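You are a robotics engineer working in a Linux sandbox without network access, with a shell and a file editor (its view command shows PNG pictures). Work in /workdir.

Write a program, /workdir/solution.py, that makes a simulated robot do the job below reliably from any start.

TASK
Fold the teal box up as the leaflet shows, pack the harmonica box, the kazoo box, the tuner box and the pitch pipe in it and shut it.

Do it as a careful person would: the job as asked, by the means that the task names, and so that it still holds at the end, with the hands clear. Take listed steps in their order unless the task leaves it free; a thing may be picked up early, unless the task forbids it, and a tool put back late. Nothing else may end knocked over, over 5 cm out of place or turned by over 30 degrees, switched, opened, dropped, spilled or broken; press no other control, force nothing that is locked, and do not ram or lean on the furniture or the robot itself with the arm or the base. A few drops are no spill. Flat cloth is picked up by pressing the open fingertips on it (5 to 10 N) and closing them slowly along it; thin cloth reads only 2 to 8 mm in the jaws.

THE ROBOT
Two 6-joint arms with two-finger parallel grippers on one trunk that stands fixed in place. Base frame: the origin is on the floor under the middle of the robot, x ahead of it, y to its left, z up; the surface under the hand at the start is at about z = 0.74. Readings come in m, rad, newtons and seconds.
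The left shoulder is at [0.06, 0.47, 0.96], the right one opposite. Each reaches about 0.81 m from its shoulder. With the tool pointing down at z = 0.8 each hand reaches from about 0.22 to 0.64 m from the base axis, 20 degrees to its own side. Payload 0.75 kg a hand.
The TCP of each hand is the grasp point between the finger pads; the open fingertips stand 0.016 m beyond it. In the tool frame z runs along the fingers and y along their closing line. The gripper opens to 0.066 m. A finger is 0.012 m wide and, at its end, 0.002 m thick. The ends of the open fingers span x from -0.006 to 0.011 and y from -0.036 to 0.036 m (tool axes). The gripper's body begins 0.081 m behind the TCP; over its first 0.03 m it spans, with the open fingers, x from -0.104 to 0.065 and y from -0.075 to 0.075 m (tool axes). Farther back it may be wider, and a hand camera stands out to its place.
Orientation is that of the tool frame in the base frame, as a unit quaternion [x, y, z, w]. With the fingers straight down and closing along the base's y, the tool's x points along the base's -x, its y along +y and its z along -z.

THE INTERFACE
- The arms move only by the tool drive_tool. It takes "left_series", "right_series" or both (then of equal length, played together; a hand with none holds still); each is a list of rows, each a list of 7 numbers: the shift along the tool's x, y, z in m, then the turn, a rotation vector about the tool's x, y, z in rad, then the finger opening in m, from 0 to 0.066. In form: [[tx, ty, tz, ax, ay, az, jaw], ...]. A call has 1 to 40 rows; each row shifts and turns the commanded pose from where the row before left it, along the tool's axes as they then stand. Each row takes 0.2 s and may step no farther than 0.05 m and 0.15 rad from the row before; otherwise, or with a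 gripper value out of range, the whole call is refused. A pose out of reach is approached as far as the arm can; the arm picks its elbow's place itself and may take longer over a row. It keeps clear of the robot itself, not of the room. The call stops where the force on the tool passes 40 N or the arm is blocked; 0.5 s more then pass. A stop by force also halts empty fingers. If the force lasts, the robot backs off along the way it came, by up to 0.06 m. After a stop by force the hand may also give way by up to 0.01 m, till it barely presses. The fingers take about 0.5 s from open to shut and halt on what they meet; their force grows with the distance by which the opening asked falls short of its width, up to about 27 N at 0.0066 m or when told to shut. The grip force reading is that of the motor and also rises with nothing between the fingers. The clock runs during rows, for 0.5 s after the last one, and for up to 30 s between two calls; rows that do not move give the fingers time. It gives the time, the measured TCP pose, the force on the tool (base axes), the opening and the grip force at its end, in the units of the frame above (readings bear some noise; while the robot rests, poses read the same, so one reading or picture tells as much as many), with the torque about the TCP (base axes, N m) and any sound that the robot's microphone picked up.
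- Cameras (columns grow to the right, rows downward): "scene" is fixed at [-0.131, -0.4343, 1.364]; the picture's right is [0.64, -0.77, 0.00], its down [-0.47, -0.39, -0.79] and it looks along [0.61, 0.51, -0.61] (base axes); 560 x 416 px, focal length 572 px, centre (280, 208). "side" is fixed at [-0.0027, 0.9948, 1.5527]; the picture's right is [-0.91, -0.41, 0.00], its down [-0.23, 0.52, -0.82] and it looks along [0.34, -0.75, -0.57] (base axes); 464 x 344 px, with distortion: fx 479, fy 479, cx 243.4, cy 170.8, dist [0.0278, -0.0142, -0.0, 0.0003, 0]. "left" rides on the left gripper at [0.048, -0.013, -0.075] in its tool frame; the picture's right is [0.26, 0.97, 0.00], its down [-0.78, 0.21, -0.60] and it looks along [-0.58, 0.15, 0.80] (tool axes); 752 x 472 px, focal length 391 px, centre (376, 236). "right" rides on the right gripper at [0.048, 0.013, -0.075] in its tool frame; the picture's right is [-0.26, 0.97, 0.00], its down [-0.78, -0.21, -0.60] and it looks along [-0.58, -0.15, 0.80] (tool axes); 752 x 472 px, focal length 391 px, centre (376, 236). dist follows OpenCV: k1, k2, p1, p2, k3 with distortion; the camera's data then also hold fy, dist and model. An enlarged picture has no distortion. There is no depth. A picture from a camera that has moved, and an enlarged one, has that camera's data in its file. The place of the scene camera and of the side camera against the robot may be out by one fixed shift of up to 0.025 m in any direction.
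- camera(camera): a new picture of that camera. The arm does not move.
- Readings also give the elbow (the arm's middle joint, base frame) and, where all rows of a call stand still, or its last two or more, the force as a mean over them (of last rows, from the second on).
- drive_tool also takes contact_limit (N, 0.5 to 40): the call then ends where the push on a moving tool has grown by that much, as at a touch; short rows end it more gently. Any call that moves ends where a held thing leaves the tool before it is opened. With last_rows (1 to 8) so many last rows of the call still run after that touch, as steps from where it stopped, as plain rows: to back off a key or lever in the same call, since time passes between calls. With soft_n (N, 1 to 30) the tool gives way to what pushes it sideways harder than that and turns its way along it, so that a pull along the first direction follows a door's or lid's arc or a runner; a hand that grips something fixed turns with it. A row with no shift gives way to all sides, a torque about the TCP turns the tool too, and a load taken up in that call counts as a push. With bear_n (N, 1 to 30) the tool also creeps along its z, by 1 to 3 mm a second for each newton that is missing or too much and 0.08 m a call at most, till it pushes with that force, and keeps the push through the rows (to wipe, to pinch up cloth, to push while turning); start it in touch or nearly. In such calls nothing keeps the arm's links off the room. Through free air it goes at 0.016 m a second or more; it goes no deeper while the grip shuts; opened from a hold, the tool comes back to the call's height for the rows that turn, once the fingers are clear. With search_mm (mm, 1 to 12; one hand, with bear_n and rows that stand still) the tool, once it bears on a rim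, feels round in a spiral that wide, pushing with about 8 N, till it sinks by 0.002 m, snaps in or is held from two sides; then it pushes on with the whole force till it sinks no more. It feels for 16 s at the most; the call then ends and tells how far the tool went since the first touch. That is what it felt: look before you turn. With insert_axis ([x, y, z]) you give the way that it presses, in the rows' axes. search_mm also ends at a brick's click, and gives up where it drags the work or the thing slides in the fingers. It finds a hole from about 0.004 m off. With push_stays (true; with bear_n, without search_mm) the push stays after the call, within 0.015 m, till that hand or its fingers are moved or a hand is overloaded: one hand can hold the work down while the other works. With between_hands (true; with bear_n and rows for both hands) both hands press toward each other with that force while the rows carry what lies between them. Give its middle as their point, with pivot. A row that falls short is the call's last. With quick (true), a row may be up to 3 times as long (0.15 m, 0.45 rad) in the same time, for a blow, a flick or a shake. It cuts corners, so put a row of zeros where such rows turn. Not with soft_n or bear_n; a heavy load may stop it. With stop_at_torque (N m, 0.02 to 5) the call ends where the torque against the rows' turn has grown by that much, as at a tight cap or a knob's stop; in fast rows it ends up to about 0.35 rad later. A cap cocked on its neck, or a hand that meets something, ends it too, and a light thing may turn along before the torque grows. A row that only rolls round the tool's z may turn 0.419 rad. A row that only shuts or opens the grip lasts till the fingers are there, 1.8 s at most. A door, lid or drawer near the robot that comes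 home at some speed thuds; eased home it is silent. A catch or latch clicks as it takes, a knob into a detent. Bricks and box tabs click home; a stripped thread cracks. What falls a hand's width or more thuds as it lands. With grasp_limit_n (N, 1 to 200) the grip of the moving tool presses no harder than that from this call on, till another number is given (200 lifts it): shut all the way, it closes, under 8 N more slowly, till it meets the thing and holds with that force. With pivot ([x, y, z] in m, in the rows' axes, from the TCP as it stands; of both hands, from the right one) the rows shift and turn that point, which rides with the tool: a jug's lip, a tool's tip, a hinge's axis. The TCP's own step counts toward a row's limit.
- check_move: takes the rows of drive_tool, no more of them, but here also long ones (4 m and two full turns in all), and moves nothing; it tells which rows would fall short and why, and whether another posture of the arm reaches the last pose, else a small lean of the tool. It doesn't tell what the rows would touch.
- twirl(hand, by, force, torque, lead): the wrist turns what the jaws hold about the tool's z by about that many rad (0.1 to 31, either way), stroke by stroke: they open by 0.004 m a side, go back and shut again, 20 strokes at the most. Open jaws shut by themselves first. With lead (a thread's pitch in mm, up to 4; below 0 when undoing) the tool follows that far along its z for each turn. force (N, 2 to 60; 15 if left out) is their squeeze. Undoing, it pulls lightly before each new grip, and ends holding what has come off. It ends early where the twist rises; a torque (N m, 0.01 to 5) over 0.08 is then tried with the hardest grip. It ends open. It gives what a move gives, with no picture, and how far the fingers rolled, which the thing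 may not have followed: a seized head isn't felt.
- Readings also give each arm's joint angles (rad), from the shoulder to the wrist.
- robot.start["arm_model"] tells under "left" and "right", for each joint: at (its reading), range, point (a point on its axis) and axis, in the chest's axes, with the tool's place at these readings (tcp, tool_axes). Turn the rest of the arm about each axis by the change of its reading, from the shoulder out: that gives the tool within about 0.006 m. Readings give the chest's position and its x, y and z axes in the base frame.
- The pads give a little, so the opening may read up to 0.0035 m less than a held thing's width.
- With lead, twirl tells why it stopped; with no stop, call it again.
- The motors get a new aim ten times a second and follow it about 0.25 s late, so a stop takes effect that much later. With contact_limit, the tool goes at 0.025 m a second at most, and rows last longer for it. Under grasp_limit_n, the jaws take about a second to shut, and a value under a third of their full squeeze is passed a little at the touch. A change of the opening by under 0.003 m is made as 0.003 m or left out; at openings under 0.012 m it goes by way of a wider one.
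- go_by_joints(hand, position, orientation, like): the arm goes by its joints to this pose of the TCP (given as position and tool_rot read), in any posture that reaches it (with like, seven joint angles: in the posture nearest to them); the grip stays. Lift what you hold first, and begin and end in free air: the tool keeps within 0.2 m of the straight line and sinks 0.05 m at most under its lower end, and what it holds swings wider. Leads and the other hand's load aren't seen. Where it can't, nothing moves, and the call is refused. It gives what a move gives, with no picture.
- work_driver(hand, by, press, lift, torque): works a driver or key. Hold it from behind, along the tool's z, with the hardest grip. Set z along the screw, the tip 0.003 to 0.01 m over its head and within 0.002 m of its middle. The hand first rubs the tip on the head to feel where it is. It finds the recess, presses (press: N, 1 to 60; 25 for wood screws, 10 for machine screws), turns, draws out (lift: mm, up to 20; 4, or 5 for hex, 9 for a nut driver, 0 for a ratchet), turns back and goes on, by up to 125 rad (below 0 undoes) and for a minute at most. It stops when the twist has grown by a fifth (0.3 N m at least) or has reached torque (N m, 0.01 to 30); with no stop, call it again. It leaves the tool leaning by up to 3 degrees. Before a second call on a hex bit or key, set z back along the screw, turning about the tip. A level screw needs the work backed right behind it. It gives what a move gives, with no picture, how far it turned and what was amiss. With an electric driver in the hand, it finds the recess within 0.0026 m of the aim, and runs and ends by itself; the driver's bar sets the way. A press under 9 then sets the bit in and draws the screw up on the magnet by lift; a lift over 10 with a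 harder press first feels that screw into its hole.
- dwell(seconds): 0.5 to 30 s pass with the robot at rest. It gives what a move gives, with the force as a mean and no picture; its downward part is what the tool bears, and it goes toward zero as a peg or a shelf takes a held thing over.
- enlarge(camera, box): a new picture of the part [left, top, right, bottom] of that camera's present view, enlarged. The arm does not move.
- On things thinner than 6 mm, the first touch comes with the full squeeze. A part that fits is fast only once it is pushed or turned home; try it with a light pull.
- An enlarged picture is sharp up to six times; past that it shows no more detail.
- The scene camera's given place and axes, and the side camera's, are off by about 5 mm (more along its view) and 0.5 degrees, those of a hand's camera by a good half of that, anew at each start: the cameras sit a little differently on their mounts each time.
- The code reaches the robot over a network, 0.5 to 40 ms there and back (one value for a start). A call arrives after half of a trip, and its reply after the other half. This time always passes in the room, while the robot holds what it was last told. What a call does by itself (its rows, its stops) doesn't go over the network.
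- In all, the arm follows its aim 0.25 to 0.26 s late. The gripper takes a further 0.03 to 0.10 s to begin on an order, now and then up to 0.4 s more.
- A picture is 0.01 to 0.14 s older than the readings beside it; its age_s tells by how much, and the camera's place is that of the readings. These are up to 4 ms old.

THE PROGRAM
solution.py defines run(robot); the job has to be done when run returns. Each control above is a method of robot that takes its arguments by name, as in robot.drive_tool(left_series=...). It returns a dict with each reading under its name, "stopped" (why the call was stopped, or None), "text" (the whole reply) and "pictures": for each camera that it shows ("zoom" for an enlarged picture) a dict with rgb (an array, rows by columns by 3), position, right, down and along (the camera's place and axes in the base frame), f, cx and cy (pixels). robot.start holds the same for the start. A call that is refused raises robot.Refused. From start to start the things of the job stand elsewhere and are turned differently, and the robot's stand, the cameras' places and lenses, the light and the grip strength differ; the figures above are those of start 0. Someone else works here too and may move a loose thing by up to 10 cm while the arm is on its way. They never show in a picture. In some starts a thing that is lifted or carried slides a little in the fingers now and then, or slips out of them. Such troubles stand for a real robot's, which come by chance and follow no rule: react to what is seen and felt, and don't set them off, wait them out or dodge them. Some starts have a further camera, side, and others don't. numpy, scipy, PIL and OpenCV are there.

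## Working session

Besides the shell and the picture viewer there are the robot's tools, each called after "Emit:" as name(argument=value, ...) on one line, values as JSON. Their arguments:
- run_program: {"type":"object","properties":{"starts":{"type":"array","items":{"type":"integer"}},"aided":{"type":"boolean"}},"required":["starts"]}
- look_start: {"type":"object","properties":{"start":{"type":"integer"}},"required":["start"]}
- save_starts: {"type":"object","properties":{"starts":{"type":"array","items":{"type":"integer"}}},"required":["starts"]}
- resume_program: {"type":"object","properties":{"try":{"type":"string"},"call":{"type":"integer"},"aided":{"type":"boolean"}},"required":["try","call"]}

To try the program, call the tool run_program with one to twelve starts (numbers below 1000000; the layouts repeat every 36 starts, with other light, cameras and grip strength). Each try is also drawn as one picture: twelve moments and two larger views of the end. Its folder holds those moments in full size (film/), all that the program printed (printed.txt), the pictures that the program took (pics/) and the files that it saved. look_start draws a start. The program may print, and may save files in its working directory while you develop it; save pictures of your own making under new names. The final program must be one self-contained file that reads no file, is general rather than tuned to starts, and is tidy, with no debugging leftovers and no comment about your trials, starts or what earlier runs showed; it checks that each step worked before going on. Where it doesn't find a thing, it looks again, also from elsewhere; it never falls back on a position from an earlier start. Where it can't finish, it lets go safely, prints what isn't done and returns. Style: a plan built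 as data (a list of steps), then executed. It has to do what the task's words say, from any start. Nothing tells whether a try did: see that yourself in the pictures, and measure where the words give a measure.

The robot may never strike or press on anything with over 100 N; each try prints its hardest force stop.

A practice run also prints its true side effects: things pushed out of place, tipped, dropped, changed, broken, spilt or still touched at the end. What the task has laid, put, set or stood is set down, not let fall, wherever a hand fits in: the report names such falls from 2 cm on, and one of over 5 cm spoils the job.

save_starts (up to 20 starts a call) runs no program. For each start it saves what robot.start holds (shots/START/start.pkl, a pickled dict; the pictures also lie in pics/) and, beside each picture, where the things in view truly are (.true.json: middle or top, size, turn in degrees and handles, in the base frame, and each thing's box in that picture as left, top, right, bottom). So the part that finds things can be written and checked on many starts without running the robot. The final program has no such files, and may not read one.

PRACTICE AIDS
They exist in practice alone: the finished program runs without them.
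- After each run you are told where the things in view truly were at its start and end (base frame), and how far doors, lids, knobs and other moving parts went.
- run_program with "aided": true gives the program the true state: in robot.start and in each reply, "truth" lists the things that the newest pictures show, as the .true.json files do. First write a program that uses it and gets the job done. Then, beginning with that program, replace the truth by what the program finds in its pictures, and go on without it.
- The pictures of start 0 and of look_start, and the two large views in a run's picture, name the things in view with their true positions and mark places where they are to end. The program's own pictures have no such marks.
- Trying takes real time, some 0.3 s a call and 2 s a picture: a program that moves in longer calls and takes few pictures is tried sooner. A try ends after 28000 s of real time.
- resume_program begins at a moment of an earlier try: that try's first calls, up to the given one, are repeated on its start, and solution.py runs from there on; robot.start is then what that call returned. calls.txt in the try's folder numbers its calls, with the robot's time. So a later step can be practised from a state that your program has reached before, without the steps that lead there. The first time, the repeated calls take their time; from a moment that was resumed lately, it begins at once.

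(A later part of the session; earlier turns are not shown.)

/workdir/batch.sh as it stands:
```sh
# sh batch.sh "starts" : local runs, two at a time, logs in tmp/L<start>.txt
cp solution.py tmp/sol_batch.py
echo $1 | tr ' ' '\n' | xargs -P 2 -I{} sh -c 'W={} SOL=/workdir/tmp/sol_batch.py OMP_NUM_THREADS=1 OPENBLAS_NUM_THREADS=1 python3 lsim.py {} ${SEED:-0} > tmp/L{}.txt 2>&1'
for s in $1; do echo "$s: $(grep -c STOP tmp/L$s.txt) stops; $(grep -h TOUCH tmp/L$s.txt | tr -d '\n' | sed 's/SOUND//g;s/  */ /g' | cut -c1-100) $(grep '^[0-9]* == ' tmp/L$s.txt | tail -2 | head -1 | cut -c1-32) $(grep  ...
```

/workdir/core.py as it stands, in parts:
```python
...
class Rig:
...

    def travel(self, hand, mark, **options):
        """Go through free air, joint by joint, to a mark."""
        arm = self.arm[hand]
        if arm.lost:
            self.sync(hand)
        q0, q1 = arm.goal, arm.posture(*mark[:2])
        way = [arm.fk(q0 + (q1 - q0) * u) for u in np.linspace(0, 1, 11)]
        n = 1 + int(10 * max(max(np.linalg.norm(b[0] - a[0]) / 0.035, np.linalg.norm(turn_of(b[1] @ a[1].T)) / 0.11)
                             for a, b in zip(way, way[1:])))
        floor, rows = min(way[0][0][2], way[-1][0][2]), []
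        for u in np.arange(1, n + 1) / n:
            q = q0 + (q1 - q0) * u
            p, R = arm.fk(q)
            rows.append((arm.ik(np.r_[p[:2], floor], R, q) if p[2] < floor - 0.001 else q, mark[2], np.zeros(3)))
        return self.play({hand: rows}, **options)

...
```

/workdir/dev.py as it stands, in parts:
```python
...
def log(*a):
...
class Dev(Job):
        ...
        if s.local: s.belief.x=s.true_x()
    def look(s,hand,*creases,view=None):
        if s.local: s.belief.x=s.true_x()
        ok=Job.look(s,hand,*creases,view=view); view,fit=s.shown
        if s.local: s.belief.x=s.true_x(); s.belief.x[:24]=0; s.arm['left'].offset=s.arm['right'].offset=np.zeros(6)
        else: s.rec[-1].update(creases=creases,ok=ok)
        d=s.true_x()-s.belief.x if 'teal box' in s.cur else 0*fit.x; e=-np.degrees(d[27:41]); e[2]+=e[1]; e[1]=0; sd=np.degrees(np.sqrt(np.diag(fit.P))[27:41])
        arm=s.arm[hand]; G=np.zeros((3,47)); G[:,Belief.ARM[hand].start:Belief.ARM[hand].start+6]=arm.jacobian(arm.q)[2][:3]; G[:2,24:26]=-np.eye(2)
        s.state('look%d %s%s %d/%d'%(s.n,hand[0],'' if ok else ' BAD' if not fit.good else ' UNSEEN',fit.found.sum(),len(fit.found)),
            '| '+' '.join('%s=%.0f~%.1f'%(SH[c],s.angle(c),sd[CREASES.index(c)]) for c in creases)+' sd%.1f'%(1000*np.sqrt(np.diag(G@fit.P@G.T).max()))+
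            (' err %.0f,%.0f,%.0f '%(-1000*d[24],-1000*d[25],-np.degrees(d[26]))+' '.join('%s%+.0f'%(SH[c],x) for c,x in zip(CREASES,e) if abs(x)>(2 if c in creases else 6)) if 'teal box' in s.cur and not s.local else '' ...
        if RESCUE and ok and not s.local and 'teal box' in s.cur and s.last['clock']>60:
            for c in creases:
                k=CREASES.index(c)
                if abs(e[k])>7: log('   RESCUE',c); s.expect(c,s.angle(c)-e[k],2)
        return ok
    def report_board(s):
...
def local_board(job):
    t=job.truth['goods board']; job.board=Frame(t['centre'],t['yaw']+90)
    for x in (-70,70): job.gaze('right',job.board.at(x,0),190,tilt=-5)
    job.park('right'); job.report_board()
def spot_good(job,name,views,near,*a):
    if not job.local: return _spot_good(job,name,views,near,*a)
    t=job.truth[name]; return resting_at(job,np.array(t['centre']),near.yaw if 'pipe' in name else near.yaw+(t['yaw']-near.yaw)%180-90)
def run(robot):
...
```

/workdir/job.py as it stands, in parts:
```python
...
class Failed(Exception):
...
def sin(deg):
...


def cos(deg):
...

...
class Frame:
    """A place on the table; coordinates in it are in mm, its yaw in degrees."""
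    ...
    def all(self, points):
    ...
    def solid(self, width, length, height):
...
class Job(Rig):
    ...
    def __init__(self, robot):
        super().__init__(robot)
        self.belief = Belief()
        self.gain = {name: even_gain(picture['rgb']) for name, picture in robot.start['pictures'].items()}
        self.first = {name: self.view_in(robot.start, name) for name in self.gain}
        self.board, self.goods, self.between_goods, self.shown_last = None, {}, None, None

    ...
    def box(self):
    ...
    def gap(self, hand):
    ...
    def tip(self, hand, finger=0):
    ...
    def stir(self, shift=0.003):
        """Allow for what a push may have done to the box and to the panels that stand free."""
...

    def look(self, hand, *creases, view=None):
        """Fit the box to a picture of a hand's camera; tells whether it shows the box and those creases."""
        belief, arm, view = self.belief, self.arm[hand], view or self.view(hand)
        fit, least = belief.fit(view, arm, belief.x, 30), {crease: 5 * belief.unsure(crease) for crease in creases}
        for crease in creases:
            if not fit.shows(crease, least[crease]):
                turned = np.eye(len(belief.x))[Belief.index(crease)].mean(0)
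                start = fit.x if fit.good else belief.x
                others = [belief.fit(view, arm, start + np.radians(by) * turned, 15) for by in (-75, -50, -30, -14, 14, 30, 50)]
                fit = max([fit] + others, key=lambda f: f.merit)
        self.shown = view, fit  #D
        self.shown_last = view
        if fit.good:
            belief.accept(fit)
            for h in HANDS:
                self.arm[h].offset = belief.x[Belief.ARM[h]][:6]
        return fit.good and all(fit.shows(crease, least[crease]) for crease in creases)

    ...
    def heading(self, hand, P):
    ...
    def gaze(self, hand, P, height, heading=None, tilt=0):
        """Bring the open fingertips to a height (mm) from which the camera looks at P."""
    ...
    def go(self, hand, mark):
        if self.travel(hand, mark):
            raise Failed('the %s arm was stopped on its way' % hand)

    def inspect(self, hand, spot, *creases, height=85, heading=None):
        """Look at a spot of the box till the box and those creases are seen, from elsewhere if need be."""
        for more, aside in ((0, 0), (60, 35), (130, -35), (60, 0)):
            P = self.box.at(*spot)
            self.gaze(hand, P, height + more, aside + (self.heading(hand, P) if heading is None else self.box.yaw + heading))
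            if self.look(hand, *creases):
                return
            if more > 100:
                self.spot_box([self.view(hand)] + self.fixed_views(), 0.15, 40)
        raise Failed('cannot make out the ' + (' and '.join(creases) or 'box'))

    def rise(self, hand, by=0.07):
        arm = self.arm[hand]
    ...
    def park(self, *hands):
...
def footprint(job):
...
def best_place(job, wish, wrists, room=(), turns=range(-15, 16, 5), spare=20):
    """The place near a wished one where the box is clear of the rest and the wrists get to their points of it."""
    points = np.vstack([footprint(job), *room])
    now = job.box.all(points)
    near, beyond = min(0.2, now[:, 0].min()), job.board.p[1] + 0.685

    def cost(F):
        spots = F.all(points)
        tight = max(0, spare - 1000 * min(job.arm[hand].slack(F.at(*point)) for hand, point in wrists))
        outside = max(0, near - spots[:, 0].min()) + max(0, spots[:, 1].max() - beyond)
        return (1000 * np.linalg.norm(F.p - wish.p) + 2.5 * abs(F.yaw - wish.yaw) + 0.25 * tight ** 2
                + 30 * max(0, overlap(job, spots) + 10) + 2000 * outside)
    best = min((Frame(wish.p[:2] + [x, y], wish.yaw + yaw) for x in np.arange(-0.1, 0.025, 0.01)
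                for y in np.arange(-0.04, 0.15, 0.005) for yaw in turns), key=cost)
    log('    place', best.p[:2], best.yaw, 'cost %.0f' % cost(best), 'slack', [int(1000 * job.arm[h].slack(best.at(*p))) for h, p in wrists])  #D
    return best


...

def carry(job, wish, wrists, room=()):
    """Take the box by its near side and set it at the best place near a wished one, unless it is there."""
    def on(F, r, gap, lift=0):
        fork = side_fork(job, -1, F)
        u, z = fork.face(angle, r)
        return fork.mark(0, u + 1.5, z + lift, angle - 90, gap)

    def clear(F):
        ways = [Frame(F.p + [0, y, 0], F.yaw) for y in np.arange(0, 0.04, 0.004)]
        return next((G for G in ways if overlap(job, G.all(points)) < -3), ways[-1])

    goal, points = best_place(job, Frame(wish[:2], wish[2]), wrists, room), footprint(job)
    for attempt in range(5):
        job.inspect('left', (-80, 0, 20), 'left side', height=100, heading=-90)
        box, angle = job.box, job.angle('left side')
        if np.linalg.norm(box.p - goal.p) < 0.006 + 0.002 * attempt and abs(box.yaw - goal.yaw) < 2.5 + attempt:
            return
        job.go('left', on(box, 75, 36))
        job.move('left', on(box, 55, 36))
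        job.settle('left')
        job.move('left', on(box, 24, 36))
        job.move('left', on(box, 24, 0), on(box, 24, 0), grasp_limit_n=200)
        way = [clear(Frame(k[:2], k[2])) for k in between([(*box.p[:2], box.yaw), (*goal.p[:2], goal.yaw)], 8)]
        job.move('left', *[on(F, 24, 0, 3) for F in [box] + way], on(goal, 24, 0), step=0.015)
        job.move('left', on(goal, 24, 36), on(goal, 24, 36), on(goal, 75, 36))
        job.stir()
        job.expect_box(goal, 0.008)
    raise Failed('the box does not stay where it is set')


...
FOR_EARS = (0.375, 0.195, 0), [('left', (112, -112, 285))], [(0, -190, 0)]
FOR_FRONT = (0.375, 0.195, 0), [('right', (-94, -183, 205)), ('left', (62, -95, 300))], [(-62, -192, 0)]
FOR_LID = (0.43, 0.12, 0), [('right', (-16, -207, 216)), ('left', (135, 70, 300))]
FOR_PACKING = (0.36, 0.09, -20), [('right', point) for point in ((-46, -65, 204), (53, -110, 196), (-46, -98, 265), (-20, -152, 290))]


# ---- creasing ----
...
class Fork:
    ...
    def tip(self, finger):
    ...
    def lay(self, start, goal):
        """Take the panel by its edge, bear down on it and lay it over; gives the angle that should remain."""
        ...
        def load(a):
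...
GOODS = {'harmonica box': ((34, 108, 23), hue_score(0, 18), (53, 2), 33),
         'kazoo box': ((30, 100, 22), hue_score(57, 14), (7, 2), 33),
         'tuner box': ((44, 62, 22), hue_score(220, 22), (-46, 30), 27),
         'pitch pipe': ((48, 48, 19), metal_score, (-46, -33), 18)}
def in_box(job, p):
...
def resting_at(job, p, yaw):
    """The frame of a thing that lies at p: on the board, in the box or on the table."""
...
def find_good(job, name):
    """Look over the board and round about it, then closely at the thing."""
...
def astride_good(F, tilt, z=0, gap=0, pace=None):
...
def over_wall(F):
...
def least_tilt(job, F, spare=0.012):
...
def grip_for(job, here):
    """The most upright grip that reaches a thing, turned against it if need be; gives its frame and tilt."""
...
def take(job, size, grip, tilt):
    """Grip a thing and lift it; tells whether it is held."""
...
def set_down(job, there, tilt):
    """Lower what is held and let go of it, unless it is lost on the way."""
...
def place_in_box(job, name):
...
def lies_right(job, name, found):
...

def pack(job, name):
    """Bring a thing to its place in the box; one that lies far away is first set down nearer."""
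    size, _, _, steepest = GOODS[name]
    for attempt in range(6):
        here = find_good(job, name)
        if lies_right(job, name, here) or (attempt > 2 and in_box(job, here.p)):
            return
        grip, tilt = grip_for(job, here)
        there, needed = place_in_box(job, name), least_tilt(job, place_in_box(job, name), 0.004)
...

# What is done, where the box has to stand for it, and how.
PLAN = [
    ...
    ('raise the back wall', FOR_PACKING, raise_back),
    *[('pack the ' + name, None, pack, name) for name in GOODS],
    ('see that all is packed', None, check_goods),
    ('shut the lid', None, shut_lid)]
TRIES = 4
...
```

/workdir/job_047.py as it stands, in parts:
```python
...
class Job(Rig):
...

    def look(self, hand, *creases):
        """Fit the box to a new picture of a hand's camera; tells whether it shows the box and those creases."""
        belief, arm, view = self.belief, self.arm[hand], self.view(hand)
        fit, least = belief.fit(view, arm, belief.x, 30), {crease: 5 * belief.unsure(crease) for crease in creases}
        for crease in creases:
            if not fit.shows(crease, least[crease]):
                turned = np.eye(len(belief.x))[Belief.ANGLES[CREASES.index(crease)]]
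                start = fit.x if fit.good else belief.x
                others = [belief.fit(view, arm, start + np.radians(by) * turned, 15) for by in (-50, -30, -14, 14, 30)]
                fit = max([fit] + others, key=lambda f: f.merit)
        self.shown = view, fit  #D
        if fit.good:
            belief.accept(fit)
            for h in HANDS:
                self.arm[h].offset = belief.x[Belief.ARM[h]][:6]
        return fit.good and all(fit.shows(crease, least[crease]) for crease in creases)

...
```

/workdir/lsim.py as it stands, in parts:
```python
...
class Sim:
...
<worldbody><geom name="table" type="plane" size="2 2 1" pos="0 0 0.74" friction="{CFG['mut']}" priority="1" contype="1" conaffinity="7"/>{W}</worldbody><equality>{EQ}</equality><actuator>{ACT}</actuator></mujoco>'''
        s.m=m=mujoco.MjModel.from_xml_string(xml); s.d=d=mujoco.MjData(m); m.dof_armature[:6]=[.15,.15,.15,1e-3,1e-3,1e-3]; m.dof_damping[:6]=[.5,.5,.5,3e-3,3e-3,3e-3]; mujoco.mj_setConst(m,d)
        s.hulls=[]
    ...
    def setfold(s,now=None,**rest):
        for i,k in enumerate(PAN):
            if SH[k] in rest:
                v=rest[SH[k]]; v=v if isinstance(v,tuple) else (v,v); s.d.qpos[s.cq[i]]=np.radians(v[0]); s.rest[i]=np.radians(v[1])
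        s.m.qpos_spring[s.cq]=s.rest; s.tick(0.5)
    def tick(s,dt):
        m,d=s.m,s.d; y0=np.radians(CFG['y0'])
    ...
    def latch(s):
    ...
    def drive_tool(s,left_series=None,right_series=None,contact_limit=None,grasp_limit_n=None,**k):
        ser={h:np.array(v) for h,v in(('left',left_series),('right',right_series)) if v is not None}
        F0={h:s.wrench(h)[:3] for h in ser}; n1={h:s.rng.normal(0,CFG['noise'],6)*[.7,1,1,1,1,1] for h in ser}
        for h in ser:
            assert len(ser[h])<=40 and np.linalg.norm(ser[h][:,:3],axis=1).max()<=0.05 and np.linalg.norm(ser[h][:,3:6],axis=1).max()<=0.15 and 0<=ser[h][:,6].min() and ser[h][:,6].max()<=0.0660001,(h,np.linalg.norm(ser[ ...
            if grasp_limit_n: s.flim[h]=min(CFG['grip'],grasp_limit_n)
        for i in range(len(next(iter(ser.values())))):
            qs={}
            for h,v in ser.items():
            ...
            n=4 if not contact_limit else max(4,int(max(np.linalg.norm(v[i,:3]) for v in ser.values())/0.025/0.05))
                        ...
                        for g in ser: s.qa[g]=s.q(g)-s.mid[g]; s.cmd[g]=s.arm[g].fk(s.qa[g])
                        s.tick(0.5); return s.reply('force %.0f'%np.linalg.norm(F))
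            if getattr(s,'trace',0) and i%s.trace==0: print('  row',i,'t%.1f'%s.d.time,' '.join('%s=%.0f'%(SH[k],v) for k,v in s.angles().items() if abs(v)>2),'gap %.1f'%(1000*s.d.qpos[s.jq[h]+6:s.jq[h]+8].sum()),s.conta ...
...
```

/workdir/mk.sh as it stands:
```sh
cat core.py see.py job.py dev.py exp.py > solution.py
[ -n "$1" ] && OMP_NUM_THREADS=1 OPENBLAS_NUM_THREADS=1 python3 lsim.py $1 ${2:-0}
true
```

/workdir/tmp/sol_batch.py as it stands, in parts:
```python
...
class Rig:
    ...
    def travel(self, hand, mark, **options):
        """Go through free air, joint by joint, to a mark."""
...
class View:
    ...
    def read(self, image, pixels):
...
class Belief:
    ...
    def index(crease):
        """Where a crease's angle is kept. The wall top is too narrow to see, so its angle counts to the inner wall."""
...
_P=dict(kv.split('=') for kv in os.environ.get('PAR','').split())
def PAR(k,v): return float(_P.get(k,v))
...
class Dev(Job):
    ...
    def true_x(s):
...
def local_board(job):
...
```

```bash
cd /workdir && python3 - <<'E'
s=open('job.py').read()
old=s[s.index("def pack(job, name):"):s.index("# What is done, where the box")]
new='''def stays_put(job):
    """Whether the left camera, posted behind the lid, still finds the box where it was."""
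    before = job.box
    job.stir(0.002)
    return job.look('left') and np.linalg.norm(job.box.p - before.p) < 0.02


def pack(job, name):
    """Bring a thing to its place in the box; one that lies far away is first set down where another one lay."""
    size, _, _, steepest = GOODS[name]
    job.inspect('left', (0, 80, 30), height=220, heading=-90)
    for attempt in range(6):
        here = find_good(job, name)
        if lies_right(job, name, here) or (attempt > 2 and in_box(job, here.p)):
            return
        grip, tilt = grip_for(job, here)
        there, needed = place_in_box(job, name), least_tilt(job, place_in_box(job, name), 0.004)
        if needed is None:
            raise Failed('the box is out of reach')
        stages = [F for F in job.cleared if least_tilt(job, F) is not None and least_tilt(job, F) < tilt - 6]
        direct = tilt <= steepest + 6 or attempt > 1 or not stages
        if not direct:
            there = min(stages, key=lambda F: least_tilt(job, F))
        if not take(job, size, grip, max(tilt, needed - 4) if direct else tilt):
            continue
        tilt = max(needed, min(tilt, steepest)) if direct else tilt
        job.travel('right', astride_good(there, tilt, over_wall(there)), holding=True)
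        if job.gap('right') < 15:
            job.goods[name] = resting_at(job, job.tip('right'), here.yaw)
            continue
        if direct and not stays_put(job):
            job.go('right', astride_good(grip, tilt, over_wall(grip)))
            set_down(job, grip, tilt)
            raise Failed('the box is not where it was')
        set_down(job, there, tilt)
        job.goods[name] = there
        if direct and not in_box(job, here.p):
            job.cleared.append(here)
    raise Failed('the %s does not get into the box' % name)


def check_goods(job):
    job.inspect('right', (0, 0, 20), height=130)
    view = job.view('right')
    for name in GOODS:
        found = spot_good(job, name, [view], place_in_box(job, name), 0.06, 90, 0.003)
        if not (found and in_box(job, found.p)):
            pack(job, name)
    job.park('left')


'''
s=s.replace(old,new)
s=s.replace("self.board, self.goods, self.between_goods, self.shown_last = None, {}, None, None","self.board, self.goods, self.cleared = None, {}, []")
s=s.replace("        self.shown_last = view\n","")
s=s.replace('''    def look(self, hand, *creases, view=None):''','''    def look(self, hand, *creases):''').replace("view or self.view(hand)","self.view(hand)")
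open('job.py','w').write(s)
d=open('dev.py').read()
d=d.replace("def look(s,hand,*creases,view=None):","def look(s,hand,*creases):").replace("Job.look(s,hand,*creases,view=view)","Job.look(s,hand,*creases)")
open('dev.py','w').write(d)
E
python3 - <<'E'
import json,glob,numpy as np
# where the goods lie on the board (board frame) in the development layouts
for s in range(20):
    T={}
    for f in glob.glob(f'/workdir/shots/{s}/pics/*.true.json'):
        for t in json.load(open(f))['things']: T[t['name']]=t
    b=T['goods board']; a=np.radians(b['yaw']+90); R=np.array([[np.cos(a),np.sin(a)],[-np.sin(a),np.cos(a)]])
    print(s,np.round(b['centre'][:2],2),round(b['yaw']+90),' '.join('%s(%d,%d,%d)'%(n[:2],*(1000*R@(np.array(T[n]['centre'][:2])-b['centre'][:2])),(T[n]['yaw']-b['yaw'])%180-90) for n in('harmonica box','kazoo box','tuner box','pitch pipe') if n in T))
E
```

```text
0 [ 0.43 -0.17] 5 ha(-40,0,88) ka(33,0,-89) tu(-115,0,85) pi(109,0,-90)
1 [ 0.47 -0.2 ] -20 ha(-39,0,88) ka(32,0,-89) tu(-115,0,85) pi(110,0,-90)
2 [ 0.42 -0.19] 4 ha(-40,0,88) ka(33,0,-89) tu(-114,0,85) pi(110,0,-90)
3 [ 0.55 -0.14] 5 ha(-40,0,88) ka(33,0,-89) tu(-115,0,85) pi(109,0,-90)
4 [ 0.48 -0.15] -14 ha(-40,0,89) ka(32,0,-88) tu(-115,0,86) pi(110,0,-90)
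5 [ 0.44 -0.11] 14 ha(-40,0,89) ka(32,0,-88) tu(-114,0,86) pi(110,1,-90)
6 [ 0.42 -0.09] 0 ha(-39,0,88) ka(33,0,-89) tu(-114,0,85) pi(110,0,-90)
7 [ 0.42 -0.15] -18 ha(-39,0,88) ka(32,0,-89) tu(-114,0,85) pi(110,0,-90)
8 [ 0.38 -0.16] 222 ha(-40,0,88) ka(31,0,-89) tu(-116,0,85) pi(109,-1,-90)
9 [ 0.43 -0.19] 10 ha(-40,1,88) ka(32,0,-89) tu(-115,1,85) pi(109,0,-90)
10 [ 0.39 -0.16] 158 ha(-39,0,89) ka(33,0,-88) tu(-115,0,86) pi(109,0,-90)
11 [ 0.42 -0.12] 195 ha(-40,0,89) ka(33,0,-88) tu(-115,-1,86) pi(109,0,-90)
12 [ 0.46 -0.1 ] -87 ha(-40,0,88) ka(33,0,-89) tu(-115,1,85) pi(110,0,-90)
13 [ 0.46 -0.07] 197 ha(-39,0,89) ka(33,0,-88) tu(-115,0,86) pi(110,0,-90)
14 [ 0.43 -0.11] 16 ha(-40,1,88) ka(33,0,-89) tu(-115,0,85) pi(110,0,-90)
15 [ 0.43 -0.18] -1 ha(-39,0,89) ka(32,0,-88) tu(-114,-1,86) pi(110,0,-90)
16 [ 0.44 -0.09] 13 ha(-40,0,88) ka(32,0,-89) tu(-114,0,85) pi(109,0,-90)
17 [ 0.42 -0.07] -24 ha(-40,0,88) ka(33,0,-89) tu(-115,0,85) pi(109,0,-90)
18 [ 0.42 -0.1 ] 3 ha(-40,0,88) ka(33,0,-89) tu(-115,0,85) pi(110,0,-90)
19 [ 0.43 -0.1 ] -6 ha(-40,0,88) ka(32,0,-89) tu(-115,0,85) pi(109,0,-90)
```

```bash
cd /workdir && python3 - <<'E'
s=open('job.py').read()
s=s.replace('''def carry(job, wish, wrists, room=()):
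    """Take the box by its near side and set it at the best place near a wished one, unless it is there."""''','''def carry(job, wish, wrists, room=(), leeway=0):
    """Take the box by its near side and set it at the best place near a wished one, unless it is there."""''')
s=s.replace('''    goal, points = best_place(job, Frame(wish[:2], wish[2]), wrists, room), footprint(job)
    for attempt in range(5):
''','''    def there(way, turned):
        return np.linalg.norm(job.box.p - goal.p) < way and abs(job.box.yaw - goal.yaw) < turned

    goal, points = best_place(job, Frame(wish[:2], wish[2]), wrists, room), footprint(job)
    if there(leeway, 300 * leeway):
        return
    for attempt in range(5):
''')
s=s.replace('''        if np.linalg.norm(box.p - goal.p) < 0.006 + 0.002 * attempt and abs(box.yaw - goal.yaw) < 2.5 + attempt:
''','''        if there(0.006 + 0.002 * attempt, 2.5 + attempt):
''')
s=s.replace('''(-20, -152, 290))]
''','''(-20, -152, 290))]
STILL_THERE = (*FOR_PACKING, (), 0.03)
''')
s=s.replace('''    *[('pack the ' + name, None, pack, name) for name in GOODS],
    ('see that all is packed', None, check_goods),
    ('shut the lid', None, shut_lid)]''','''    *[('pack the ' + name, STILL_THERE, pack, name) for name in GOODS],
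    ('see that all is packed', STILL_THERE, check_goods),
    ('shut the lid', STILL_THERE, shut_lid)]''')
s=s.replace('''FOR_FRONT = (0.375, 0.195, 0), [('right', (-94, -183, 205)), ('left', (62, -95, 300))], [(-62, -192, 0)]''','''FOR_FRONT = (0.375, 0.195, 0), [('right', (-94, -183, 205)), ('left', (62, -95, 300))], [(-62, -192, 0)]''')
open('job.py','w').write(s)
l=open('lsim.py').read()
l=l.replace("m.dof_damping[:6]=[.5,.5,.5,3e-3,3e-3,3e-3]","m.dof_damping[:6]=[.5,.5,.5,3e-3,3e-3,3e-3]; m.dof_frictionloss[:2]=0.1; m.dof_frictionloss[5]=0.005")
open('lsim.py','w').write(l)
E
sh mk.sh; CFG="var=0.05 IW=1.1" sh batch.sh "12 13"; for s in 12 13; do awk '/== 17 /,0' tmp/L$s.txt | grep -v "touch z\|^left\|^right\|  fold" | cut -c1-150 | sed 's/LS=.*RF=9[0-9]//' | head -50; done
```

```text
12: 4 stops;  759 == 16 raise the back wall bo run:1822 | carry_out:1723 Failed(Unreachable('no place to look from'))
13: 7 stops;  978 == 22 shut the lid box 342,1 
824 == 17 pack the harmonica box box 342,107,-19  LB=89 RB=88 WT=84 IW=95 FL=48 LW=90 RW=89 
    place [0.34  0.105] -20 cost 25 slack [18, 46, 55, 104]
828 look67 l 212/212 |  sd0.7
842   gripped tilt 17 gap 33.1 grip 22
845 look71 l 210/210 |  sd0.8
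851 == 18 pack the kazoo box box 342,108,-19  LB=89 RB=88 WT=82 IW=97 FL=48 LW=90 RW=89 
    place [0.34  0.105] -20 cost 25 slack [18, 46, 55, 104]
852 look73 l 210/210 |  sd0.7
867   gripped tilt 14 gap 29.1 grip 22
870 look77 l 209/209 |  sd0.8
877 == 19 pack the tuner box box 342,108,-19  LB=89 RB=88 WT=82 IW=97 FL=48 LW=90 RW=89 
    place [0.34  0.105] -20 cost 25 slack [18, 46, 55, 104]
878 look79 l 208/208 |  sd0.7
891   gripped tilt 36 gap 43.6 grip 22
909   gripped tilt 20 gap 43.1 grip 22
913 look84 l 212/212 |  sd0.8
920 == 20 pack the pitch pipe box 342,108,-19  LB=89 RB=88 WT=82 IW=97 FL=48 LW=90 RW=89 
    place [0.34  0.105] -20 cost 25 slack [18, 46, 55, 104]
921 look86 l 214/214 |  sd0.7
934   gripped tilt 2 gap 46.2 grip 22
937 look90 l 213/213 |  sd0.8
   STOP force 41
943 TROUBLE pack:1631 | find_good:1546 | gaze:782 | go:787 Failed('the right arm was stopped on its way')
   STOP force 42
   STOP force 42
960 look91 l 83/83 |  sd1.1
    place [0.34  0.105] -20 cost 25 slack [18, 46, 55, 104]
968 look92 l 210/210 |  sd0.7
972 == 21 see that all is packed box 342,108,-19  LB=89 RB=88 WT=82 IW=97 FL=48 LW=90 RW=89 
    place [0.34  0.105] -20 cost 25 slack [18, 46, 55, 104]
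973 look94 r 177/177 |  sd1.4
978 == 22 shut the lid box 342,108,-19  LB=89 RB=88 WT=82 IW=97 FL=48 LW=90 RW=89 
    place [0.34  0.105] -20 cost 25 slack [18, 46, 55, 104]
979 look96 r 184/184 | BW=41~0.4 LID=-1~0.5 sd1.4
988   pinned WT=85 IW=94 tip [ 20.4 -68.2  55.1] F [ 0.8042265   1.01623289 28.62055165]
996   over BW=90 WT=90 IW=90 LID=53 
1004   both BW=85 WT=84 IW=95 LID=60 FL=64 
1009   behind 
1011   tuck LID=72 FL=105 left 84.6 miss [-0.5  2.1  3.8]
1013   tuck box 342,106,-19 LID=84 FL=101 left 83.1 miss [-0.7 -0.   1.8]
1016   opened FL=91 
1018   pressed BW=89 LB=92 RB=92 LID=94 FL=86 tip [-20.  -44.   45.6]
    tell [np.int64(78), np.int64(101), np.int64(88), np.int64(109), np.int64(82)]
1037 look98 r 205/205 WT=81 IW=98 | LID=94~2.4 sd1.3
1040 == END box 342,105,-19  LB=90 RB=90 WT=81 IW=98 LID=94 FL=85 LW=90 RW=89 
sim 1040s real 97s
```

```bash
cd /workdir && grep -h "TOUCH" tmp/L12.txt tmp/L13.txt; awk '/== 11 /,0' tmp/L12.txt | grep "==\|place\|TROUBLE\|STOP" | cut -c1-150 | sed 's/LS=.*RF=9[0-9]//' | head -30; awk '/== 20 /,/== 21/' tmp/L13.txt | cut -c1-150
```

```text
498 == 11 turn the left back ear in box 375,243,0  WT=84 IW=95 
    place [0.43  0.145] 0 cost 25 slack [51, 24]
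544 == 12 turn the right back ear in box 430,143,0  LB=90 WT=83 IW=96 
575 == 13 fold the left wing box 429,143,0  LB=89 RB=89 WT=83 IW=96 
643 == 14 fold the right wing box 424,143,0  LB=89 RB=89 WT=81 IW=98 LW=93 
   STOP force 40
711 == 15 fold the flap box 416,143,3  LB=89 RB=89 WT=81 IW=99 LW=90 RW=92 
759 == 16 raise the back wall box 407,136,2  LB=89 RB=89 WT=81 IW=99 FL=52 LW=90 RW=90 
    place [0.3   0.115] -20 cost 104 slack [22, 57, 59, 110]
773 TROUBLE box 304,138,-8 carry:940 | inspect:793 | gaze:783 Unreachable('no place to look from')
    place [0.3   0.115] -20 cost 95 slack [22, 57, 59, 110]
801 TROUBLE box 298,113,-20 carry:940 | inspect:793 | gaze:783 Unreachable('no place to look from')
    place [0.3   0.115] -20 cost 65 slack [22, 57, 59, 110]
816 TROUBLE carry:940 | inspect:793 | gaze:783 Unreachable('no place to look from')
    place [0.3   0.115] -20 cost 65 slack [22, 57, 59, 110]
823 TROUBLE carry:940 | inspect:793 | gaze:783 Unreachable('no place to look from')
FAILED run:1822 | carry_out:1723 Failed(Unreachable('no place to look from'))
823 == END box 298,113,-20  LB=89 RB=89 WT=81 IW=98 FL=52 LW=90 RW=90 
920 == 20 pack the pitch pipe box 342,108,-19 LS=89 RS=89 FW=89 BW=41 LF=90 RF=90 LB=89 RB=88 WT=82 IW=97 FL=48 LW=90 RW=89 
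    place [0.34  0.105] -20 cost 25 slack [18, 46, 55, 104]
921 look86 l 214/214 |  sd0.7
934   gripped tilt 2 gap 46.2 grip 22
937 look90 l 213/213 |  sd0.8
   STOP force 41
943 TROUBLE pack:1631 | find_good:1546 | gaze:782 | go:787 Failed('the right arm was stopped on its way')
   STOP force 42
   STOP force 42
960 look91 l 83/83 |  sd1.1
    place [0.34  0.105] -20 cost 25 slack [18, 46, 55, 104]
968 look92 l 210/210 |  sd0.7
972 == 21 see that all is packed box 342,108,-19 LS=89 RS=89 FW=89 BW=41 LF=90 RF=90 LB=89 RB=88 WT=82 IW=97 FL=48 LW=90 RW=89 
```

```bash
cd /workdir && python3 - <<'E'
import json,glob,numpy as np
for s in range(20):
    T={}
    for f in glob.glob(f'/workdir/shots/{s}/pics/*.true.json'):
        for t in json.load(open(f))['things']: T[t['name']]=t
    if s==0: print([k for k in T if not k.startswith('teal box ')])
    b=T['goods board']; x=T['teal box']
    print(s,'board',np.round(b['centre'][:2],3),round(b['yaw']),'box',np.round(x['centre'][:2],3),round(x['yaw']),[(k[:8],np.round(t['centre'][:2],3).tolist(),round(t['yaw'])) for k,t in T.items() if 'leaflet' in k or 'table' in k])
E
cat top.py | head -32
```

```text
['teal box', 'harmonica box', 'kazoo box', 'tuner box', 'pitch pipe', 'goods board']
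0 board [ 0.426 -0.17 ] -85 box [0.39  0.088] -11 []
1 board [ 0.473 -0.205] -110 box [0.447 0.097] 31 []
2 board [ 0.423 -0.188] -86 box [0.399 0.106] 19 []
3 board [ 0.547 -0.139] -85 box [0.475 0.16 ] -37 []
4 board [ 0.485 -0.146] -104 box [0.423 0.163] 20 []
5 board [ 0.441 -0.112] -76 box [0.521 0.236] 5 []
6 board [ 0.423 -0.091] -90 box [0.417 0.189] 9 []
7 board [ 0.417 -0.154] -108 box [0.395 0.158] -20 []
8 board [ 0.377 -0.164] 132 box [0.405 0.213] -18 []
9 board [ 0.432 -0.188] -80 box [0.377 0.074] -21 []
10 board [ 0.389 -0.162] 68 box [0.354 0.142] -11 []
11 board [ 0.425 -0.125] 105 box [0.447 0.222] 38 []
12 board [ 0.463 -0.099] -177 box [0.378 0.239] -8 []
13 board [ 0.46  -0.066] 107 box [0.501 0.277] 28 []
14 board [ 0.433 -0.111] -74 box [0.47  0.192] -30 []
15 board [ 0.432 -0.176] -91 box [0.377 0.128] 8 []
16 board [ 0.439 -0.094] -77 box [0.358 0.197] 19 []
17 board [ 0.422 -0.066] -114 box [0.37  0.276] -1 []
18 board [ 0.424 -0.096] -87 box [0.377 0.196] 31 []
19 board [ 0.432 -0.102] -96 box [0.418 0.203] 2 []
import json,glob,numpy as np,cv2,pickle,sys
from vis0 import OUT
def proj(c,P):
    d=P-np.array(c['position']); z=d@np.array(c['along'])
    return np.stack([c['cx']+c['f']*(d@np.array(c['right']))/z, c['cy']+c['f']*(d@np.array(c['down']))/z],-1)
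S=360
Y,X=np.meshgrid(np.arange(0.85,-0.42,-1/S),np.arange(0.9,0.05,-1/S))
P=np.stack([X,Y,0*X+0.742],-1)
tiles=[]
for s in range(20):
    w=0
    for cam in ('side','scene'):
        try: c=json.load(open(f'shots/{s}/pics/000_{cam}.json'))
        except: continue
        im=cv2.imread(f'shots/{s}/pics/000_{cam}.png')
        uv=proj(c,P).astype(np.float32)-0.5
        v=cv2.remap(im,uv[...,0],uv[...,1],cv2.INTER_LINEAR)
        w=v if np.isscalar(w) else np.where((v.max(2)>70)[...,None],v,w)
    w=np.ascontiguousarray(w)
    px=lambda x,y:(int((0.85-y)*S),int((0.9-x)*S))
    cv2.circle(w,px(0.06,-0.47),int(0.59*S),(0,0,255),1)
    cv2.circle(w,px(0.06,0.47),int(0.59*S),(0,255,0),1)
    for x in (0.2,0.4,0.6): cv2.line(w,px(x,0.85),px(x,0.8),(255,255,255),1)
    for y in (-0.2,0,0.2,0.4,0.6): cv2.line(w,px(0.05,y),px(0.1,y),(255,255,255),1)
    T={}
    for f in glob.glob(f'shots/{s}/pics/*.true.json'):
        for t in json.load(open(f))['things']: T[t['name']]=t
    t=T['teal box']; a=np.radians(t['yaw']); R=np.array([[np.cos(a),-np.sin(a)],[np.sin(a),np.cos(a)]])
    cv2.polylines(w,[np.array([px(*(R@p+t['centre'][:2])) for p in OUT])],True,(255,0,255),1)
    cv2.putText(w,'%d: %.2f %.2f %d'%(s,t['centre'][0],t['centre'][1],t['yaw']),(5,20),0,0.6,(0,255,255),2)
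    tiles.append(w)
cv2.imwrite('tmp/m.png',np.vstack([np.hstack(tiles[i:i+4]) for i in range(0,20,4)]))
```

```bash
cd /workdir && python3 top.py && python3 -c "
import cv2
im=cv2.imread('tmp/m.png'); print(im.shape)
h,w=im.shape[0]//5,im.shape[1]//4
T=[im[(s//4)*h:(s//4+1)*h,(s%4)*w:(s%4+1)*w] for s in (3,5,8,12,13,16)]
import numpy as np
cv2.imwrite('tmp/m.png',np.vstack([np.hstack(T[:3]),np.hstack(T[3:])]))"
```

```text
(1530, 1832, 3)
```

View /workdir/tmp/m.png

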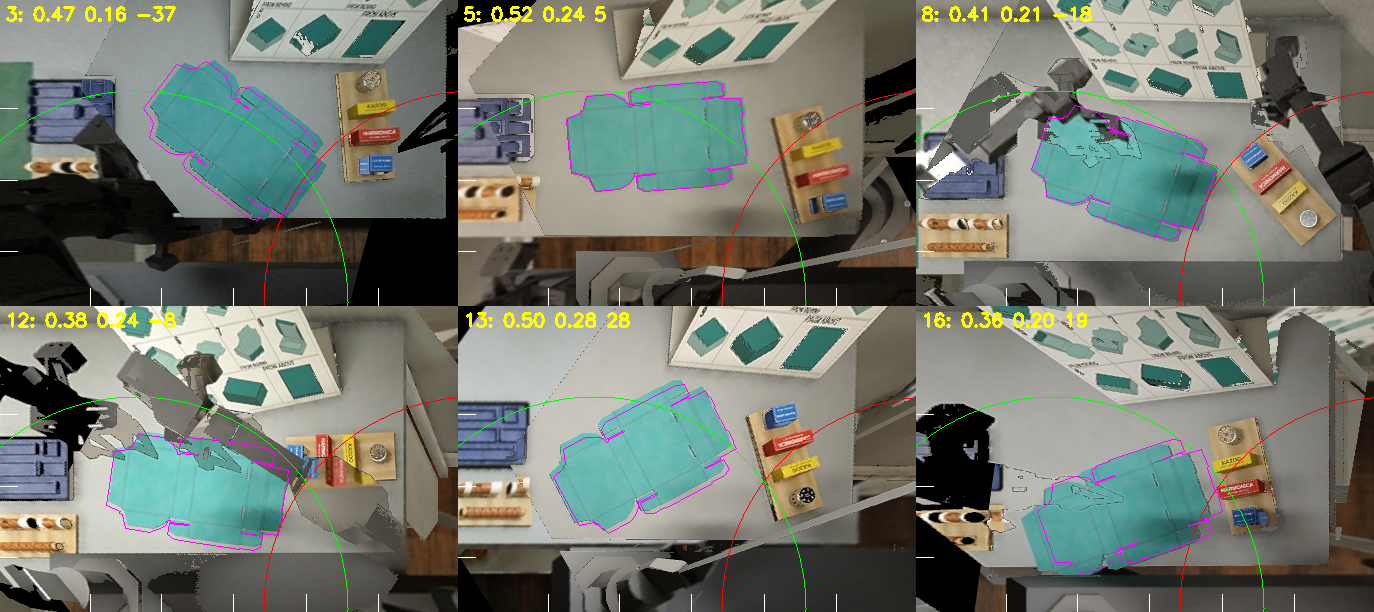

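```bash
cd /workdir && cat > exp.py <<'E'
def setup(job,plan):
    first=int(PAR('first',0))
    if not first: return plan
    f={}
    if first>5: f.update(LS=PAR('S',81),RS=PAR('S',81)+2,LB=-7,RB=-10)
    if first>7: f.update(LF=77,RF=77)
    if first>10: f.update(LS=(90,82),RS=(90,82),LF=(90,77),RF=(90,77),FW=(90,45),WT=(90,50),IW=(90,55))
    if first>12: f.update(LB=87,RB=87)
    if first>15: f.update(LW=91,RW=91,FL=52)
    if first>16: f.update(BW=33)
    if 'FW' in _P: f.update(FW=PAR('FW',0),WT=PAR('WT',0),IW=PAR('IW',0))
    if first>10: job.robot.latch()
    job.robot.setfold(**f); job.belief.x=job.true_x(); job.park('right','left'); local_board(job); job.robot.trace=int(PAR('trace',0))
    return [p for p in plan if first<=p[0] and p[0] not in eval(_P.get('skip','[]'))]
E
sh mk.sh; BOX="(0.342,0.108,-19)" PAR="first=20 last=20 trace=2" python3 lsim.py 13 | grep -B12 -A3 "STOP" | cut -c1-170 | sed 's/LS=.*RW=9[0-9]//' | head -40
```

```text
(no output)
```

```bash
cd /workdir && BOX="(0.342,0.108,-19)" PAR="first=20 last=20" python3 lsim.py 13 | cut -c1-170 | sed 's/LS=.*RW=9[0-9]//' | tail -12;  BOX="(0.342,0.108,-19)" PAR="first=17 last=20 trace=2" python3 lsim.py 13 | grep -B8 -A3 "STOP" | cut -c1-190 | sed 's/LS=.*RW=9[0-9]//' | head -30
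```

```text
39 TROUBLE carry:940 | inspect:793 | gaze:783 Unreachable('no place to look from')
42 look3 l 82/82 |  sd4.0
    place [0.34  0.105] -20 cost 25 slack [18, 46, 55, 104]
45 TROUBLE carry:940 | inspect:793 | gaze:783 Unreachable('no place to look from')
49 look4 l 83/83 |  sd3.9
    place [0.34  0.105] -20 cost 25 slack [18, 46, 55, 104]
52 TROUBLE carry:940 | inspect:793 | gaze:783 Unreachable('no place to look from')
FAILED run:1822 | carry_out:1723 Failed(Unreachable('no place to look from'))
52 == END box 258,142,-20  
left [0. 0. 0. 0. 0. 0. 0. 0. 0. 0. 0. 0.]
right [0. 0. 0. 0. 0. 0. 0. 0. 0. 0. 0. 0.]
sim 52s real 5s
```

```bash
cd /workdir && python3 - <<'E'
l=open('lsim.py').read()
l=l.replace("s.m.qpos_spring[s.cq]=s.rest; s.tick(0.5)\n","s.m.qpos_spring[s.cq]=s.rest; keep=s.d.qpos[:7].copy(); s.tick(0.5); s.d.qpos[:7]=keep; s.d.qvel[:]=0; s.tick(0.3)\n")
open('lsim.py','w').write(l)
E
sed -i 's/job.robot.setfold(\*\*f); job.belief/job.robot.setfold(**f); job.note(job.robot.reply()); job.belief/' exp.py; sh mk.sh
BOX="(0.342,0.108,-19)" PAR="first=17 last=20 trace=2" python3 lsim.py 13 > tmp/a.txt; grep -v row tmp/a.txt | cut -c1-170 | head -30; grep -n "f1\|f-1" tmp/a.txt | tail -12 | cut -c1-250 | sed 's/LS=.*RW=9[0-9]//' 
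```

```text
The right hand cannot go to its parking place: the right arm was stopped on its way
   SOUND CLICK
board at [ 0.46  -0.066] 197.0 err [0. 0.] 0.0
11 == 17 pack the harmonica box box 342,108,-18 LS=90 RS=90 FW=88 BW=29 LF=90 RF=90 LB=87 RB=87 WT=75 IW=96 FL=52 LW=91 RW=91 
    place [0.34  0.105] -20 cost 25 slack [18, 46, 55, 104]
16 look1 l 187/187 IW=94 |  sd5.8
28   gripped WT=80 IW=86 tilt 17 gap 33.1 grip 22
32 look5 l 190/190 |  sd5.8
38 == 18 pack the kazoo box box 342,108,-18 LS=90 RS=90 FW=88 BW=29 LF=90 RF=90 LB=87 RB=87 WT=81 IW=84 FL=52 LW=91 RW=91 
    place [0.34  0.105] -20 cost 25 slack [18, 46, 55, 104]
39 look7 l 189/189 |  sd5.8
52   gripped tilt 14 gap 29.1 grip 22
56 look11 l 192/192 |  sd5.8
62 == 19 pack the tuner box box 342,108,-18 LS=89 RS=89 FW=88 BW=29 LF=90 RF=90 LB=87 RB=87 WT=81 IW=84 FL=52 LW=91 RW=91 
    place [0.34  0.105] -20 cost 25 slack [18, 46, 55, 104]
64 look13 l 191/191 |  sd5.8
77   gripped tilt 36 gap 43.9 grip 22
94   gripped tilt 20 gap 43.1 grip 22
98 look18 l 191/191 |  sd5.8
106 == 20 pack the pitch pipe box 342,108,-19 LS=89 RS=89 FW=88 BW=29 LF=90 RF=90 LB=87 RB=87 WT=81 IW=84 FL=52 LW=91 RW=91 
    place [0.34  0.105] -20 cost 25 slack [18, 46, 55, 104]
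107 look20 l 195/195 |  sd5.7
119   gripped tilt 2 gap 46.0 grip 22
122 look24 l 198/198 |  sd5.8
   STOP force 40
128 TROUBLE pack:1631 | find_good:1546 | gaze:782 | go:787 Failed('the right arm was stopped on its way')
   STOP force 45
   STOP force 42
   SOUND TOUCH leftrail/rightd405
142 TROUBLE inspect:793 | gaze:782 | go:787 Failed('the left arm was stopped on its way')
137:  row 2 t101.4  gap 43.1 table=2.0,0.2 base/inner wall 1=29.8,0.0 base/inner wall 2=29.8,0.0 base/kazoo box=0.6,0.0 LF/FW=0.6,0.0 LF/IW=9.1,0.0 RF/FW=0.6,0.0 RF/IW=9.1,0
159:  row 0 t117.4  gap 45.9 table=1.1,0.3 base/inner wall 1=29.8,0.0 base/inner wall 2=29.8,0.0 LF/FW=0.6,0.0 LF/IW=9.1,0.0 RF/FW=0.6,0.0 RF/IW=9.1,0.0 pitch pipe/rightf1=2
160:  row 0 t118.9  gap 46.0 table=2.9,0.2 base/inner wall 1=29.8,0.0 base/inner wall 2=29.8,0.0 base/kazoo box=0.6,0.0 base/tuner box=0.7,0.0 LF/FW=0.6,0.0 LF/IW=9.1,0.0 RF
161:  row 2 t119.3  gap 46.0 table=2.9,0.2 base/inner wall 1=29.8,0.0 base/inner wall 2=29.8,0.0 base/kazoo box=0.6,0.0 base/tuner box=0.7,0.0 LF/FW=0.6,0.0 LF/IW=9.1,0.0 RF
162:  row 0 t120.0  gap 46.0 table=2.9,0.2 base/inner wall 1=29.8,0.0 base/inner wall 2=29.8,0.0 base/kazoo box=0.6,0.0 base/tuner box=0.7,0.0 LF/FW=0.6,0.0 LF/IW=9.1,0.0 RF
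163:  row 2 t120.4  gap 46.0 table=1.1,0.3 base/inner wall 1=29.8,0.0 base/inner wall 2=29.8,0.0 LF/FW=0.6,0.0 LF/IW=9.1,0.0 RF/FW=0.6,0.0 RF/IW=9.1,0.0 pitch pipe/rightf1=2
164:  row 4 t120.8  gap 46.0 table=2.1,0.2 base/inner wall 1=29.8,0.0 base/inner wall 2=29.8,0.0 base/kazoo box=0.5,0.0 base/tuner box=0.5,0.0 LF/FW=0.6,0.0 LF/IW=9.1,0.0 RF
165:  row 6 t121.2  gap 46.0 table=1.5,0.4 base/inner wall 1=29.8,0.0 base/inner wall 2=29.8,0.0 base/harmonica box=0.6,0.1 LF/FW=0.6,0.0 LF/IW=9.1,0.0 RF/FW=0.6,0.0 RF/IW=9
166:  row 0 t122.4  gap 46.0 table=1.1,0.3 base/inner wall 1=29.8,0.0 base/inner wall 2=29.8,0.0 LF/FW=0.6,0.0 LF/IW=9.1,0.0 RF/FW=0.6,0.0 RF/IW=9.1,0.0 pitch pipe/rightf1=2
167:  row 0 t123.3  gap 46.0 table=2.9,0.2 base/inner wall 1=29.8,0.0 base/inner wall 2=29.8,0.0 base/kazoo box=0.6,0.0 base/tuner box=0.7,0.0 LF/FW=0.6,0.0 LF/IW=9.1,0.0 RF
168:  row 0 t124.0  gap 46.0 table=1.1,0.3 base/inner wall 1=29.8,0.0 base/inner wall 2=29.8,0.0 LF/FW=0.6,0.0 LF/IW=9.1,0.0 RF/FW=0.6,0.0 RF/IW=9.1,0.0 pitch pipe/rightf1=2
169:  row 2 t124.4  gap 46.0 table=2.9,0.8 base/inner wall 1=30.0,0.4 base/inner wall 2=30.0,0.4 base/harmonica box=0.7,0.0 base/kazoo box=0.5,0.0 LF/FW=0.6,0.0 LF/IW=9.1,0.
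```

```bash
cd /workdir && sed -i "s/s.tick(0.5); return s.reply('force %.0f'%np.linalg.norm(F))/why=' '.join(c for c in s.contacts().split() if 'left' in c or 'right' in c); s.tick(0.5); return s.reply('force %.0f row %d\/%d %s %s'%(np.linalg.norm(F),i+1,len(ser[h]),why,s.q(h).round(2)))/" lsim.py && BOX="(0.342,0.108,-19)" PAR="first=17 last=20" python3 lsim.py 13 | grep "STOP\|TOUCH" | head -5
```

```text
   STOP force 40 row 1/2  [ 1.19  1.02  0.65  0.01  1.36 -0.05]
   STOP force 45 row 1/12  [ 1.18  0.93  0.6   0.    1.51 -0.04]
   STOP force 42 row 10/14 leftrail/rightd405=61.6,9.9 [ 0.67  0.16  1.65 -0.09  1.35  0.18]
   SOUND TOUCH leftrail/rightd405
   STOP force 42 row 1/2  [ 1.18  0.94  0.61  0.    1.52 -0.04]
```

```bash
cd /workdir && python3 - <<'E'
c=open('core.py').read()
c=c.replace('''        floor, rows = min(way[0][0][2], way[-1][0][2]), []
''','''        n = max(n, 1 + int(np.abs(q1 - q0)[1:3].max() / 0.06)) * slower
        floor, rows = min(way[0][0][2], way[-1][0][2]), []
''').replace("def travel(self, hand, mark, **options):","def travel(self, hand, mark, slower=1, **options):")
open('core.py','w').write(c)
s=open('job.py').read()
s=s.replace('''        if self.travel(hand, mark):
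            raise''','''        if self.travel(hand, mark) and self.travel(hand, mark, 4, contact_limit=20):
            raise''')
s=s.replace('''            self.gaze(hand, P, height + more, aside + (self.heading(hand, P) if heading is None else self.box.yaw + heading))
            if self.look(hand, *creases):
                return
''','''            try:
                self.gaze(hand, P, height + more, aside + (self.heading(hand, P) if heading is None else self.box.yaw + heading))
            except Unreachable as trouble:
                log('    cannot look', repr(trouble)[:200])  #D
                continue
            if self.look(hand, *creases):
                return
''')
s=s.replace('''    now = job.box.all(points)
    near, beyond = min(0.2, now[:, 0].min()), job.board.p[1] + 0.685
''','''    near, beyond = min(0.2, job.edge), job.board.p[1] + 0.685
''')
s=s.replace('''        outside = max(0, near - spots[:, 0].min()) + max(0, spots[:, 1].max() - beyond)
''','''        outside = max(0, near - spots[:, 0].min()) + max(0, spots[:, 1].max() - beyond) + max(0, max(0.27, job.edge) + 0.06 - F.p[0])
''')
s=s.replace('''    job.park('right')
    job.report_board()  #D
''','''    job.park('right')
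    job.edge = min(job.board.solid(300, 130, 8)[:, 0].min(), job.box.all(footprint(job))[:, 0].min())
    job.report_board()  #D
''')
s=s.replace("self.board, self.goods, self.cleared = None, {}, []","self.board, self.edge, self.goods, self.cleared = None, None, {}, []")
open('job.py','w').write(s)
d=open('dev.py').read()
d=d.replace("job.park('right'); job.report_board()","job.park('right'); job.report_board(); job.edge=min(job.board.solid(300,130,8)[:,0].min(),job.box.all(footprint(job))[:,0].min())")
open('dev.py','w').write(d)
E
sh mk.sh; CFG="var=0.05 IW=1.1" timeout 570 sh batch.sh "12 3 8 17 5 16 11 10"
```

```text
12: 3 stops;  TOUCH leftf1/rightd405 990 == 22 shut the lid box 299,1 
3: 9 stops;  TOUCH leftf1/rightd405 TOUCH leftd405/rightmotor 1073 == 22 shut the lid box 361, 
8: 2 stops;  TOUCH leftf1/rightd405 997 == 22 shut the lid box 359,9 
17: 7 stops;  TOUCH leftf1/rightd405 TOUCH leftf-1/rightd405 TOUCH leftd405/rightmotor 1000 == 22 shut the lid box 311, 
5: 22 stops;  TOUCH leftd405/rightmotor TOUCH leftf-1/rightrail TOUCH leftf1/rightd405 TOUCH leftd405/rightd405 886 == 17 pack the harmonica box run:1827 | carry_out:1728 Failed(Failed('the left arm was stopped on its way'))
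16: 30 stops;  TOUCH leftd405/rightd405 TOUCH leftd405/rightmotor TOUCH leftf-1/rightrail TOUCH leftrail/rightd405 1228 == 22 shut the lid box 357, 
11: 5 stops;  TOUCH leftf1/rightd405 TOUCH leftf-1/rightd405 TOUCH leftd405/rightmotor 1010 == 22 shut the lid box 358, 
10: 11 stops;  TOUCH leftf1/rightd405 TOUCH leftd405/rightd405 TOUCH leftrail/rightd405 TOUCH leftf-1/rightrail 1042 == 22 shut the lid box 359, 
```

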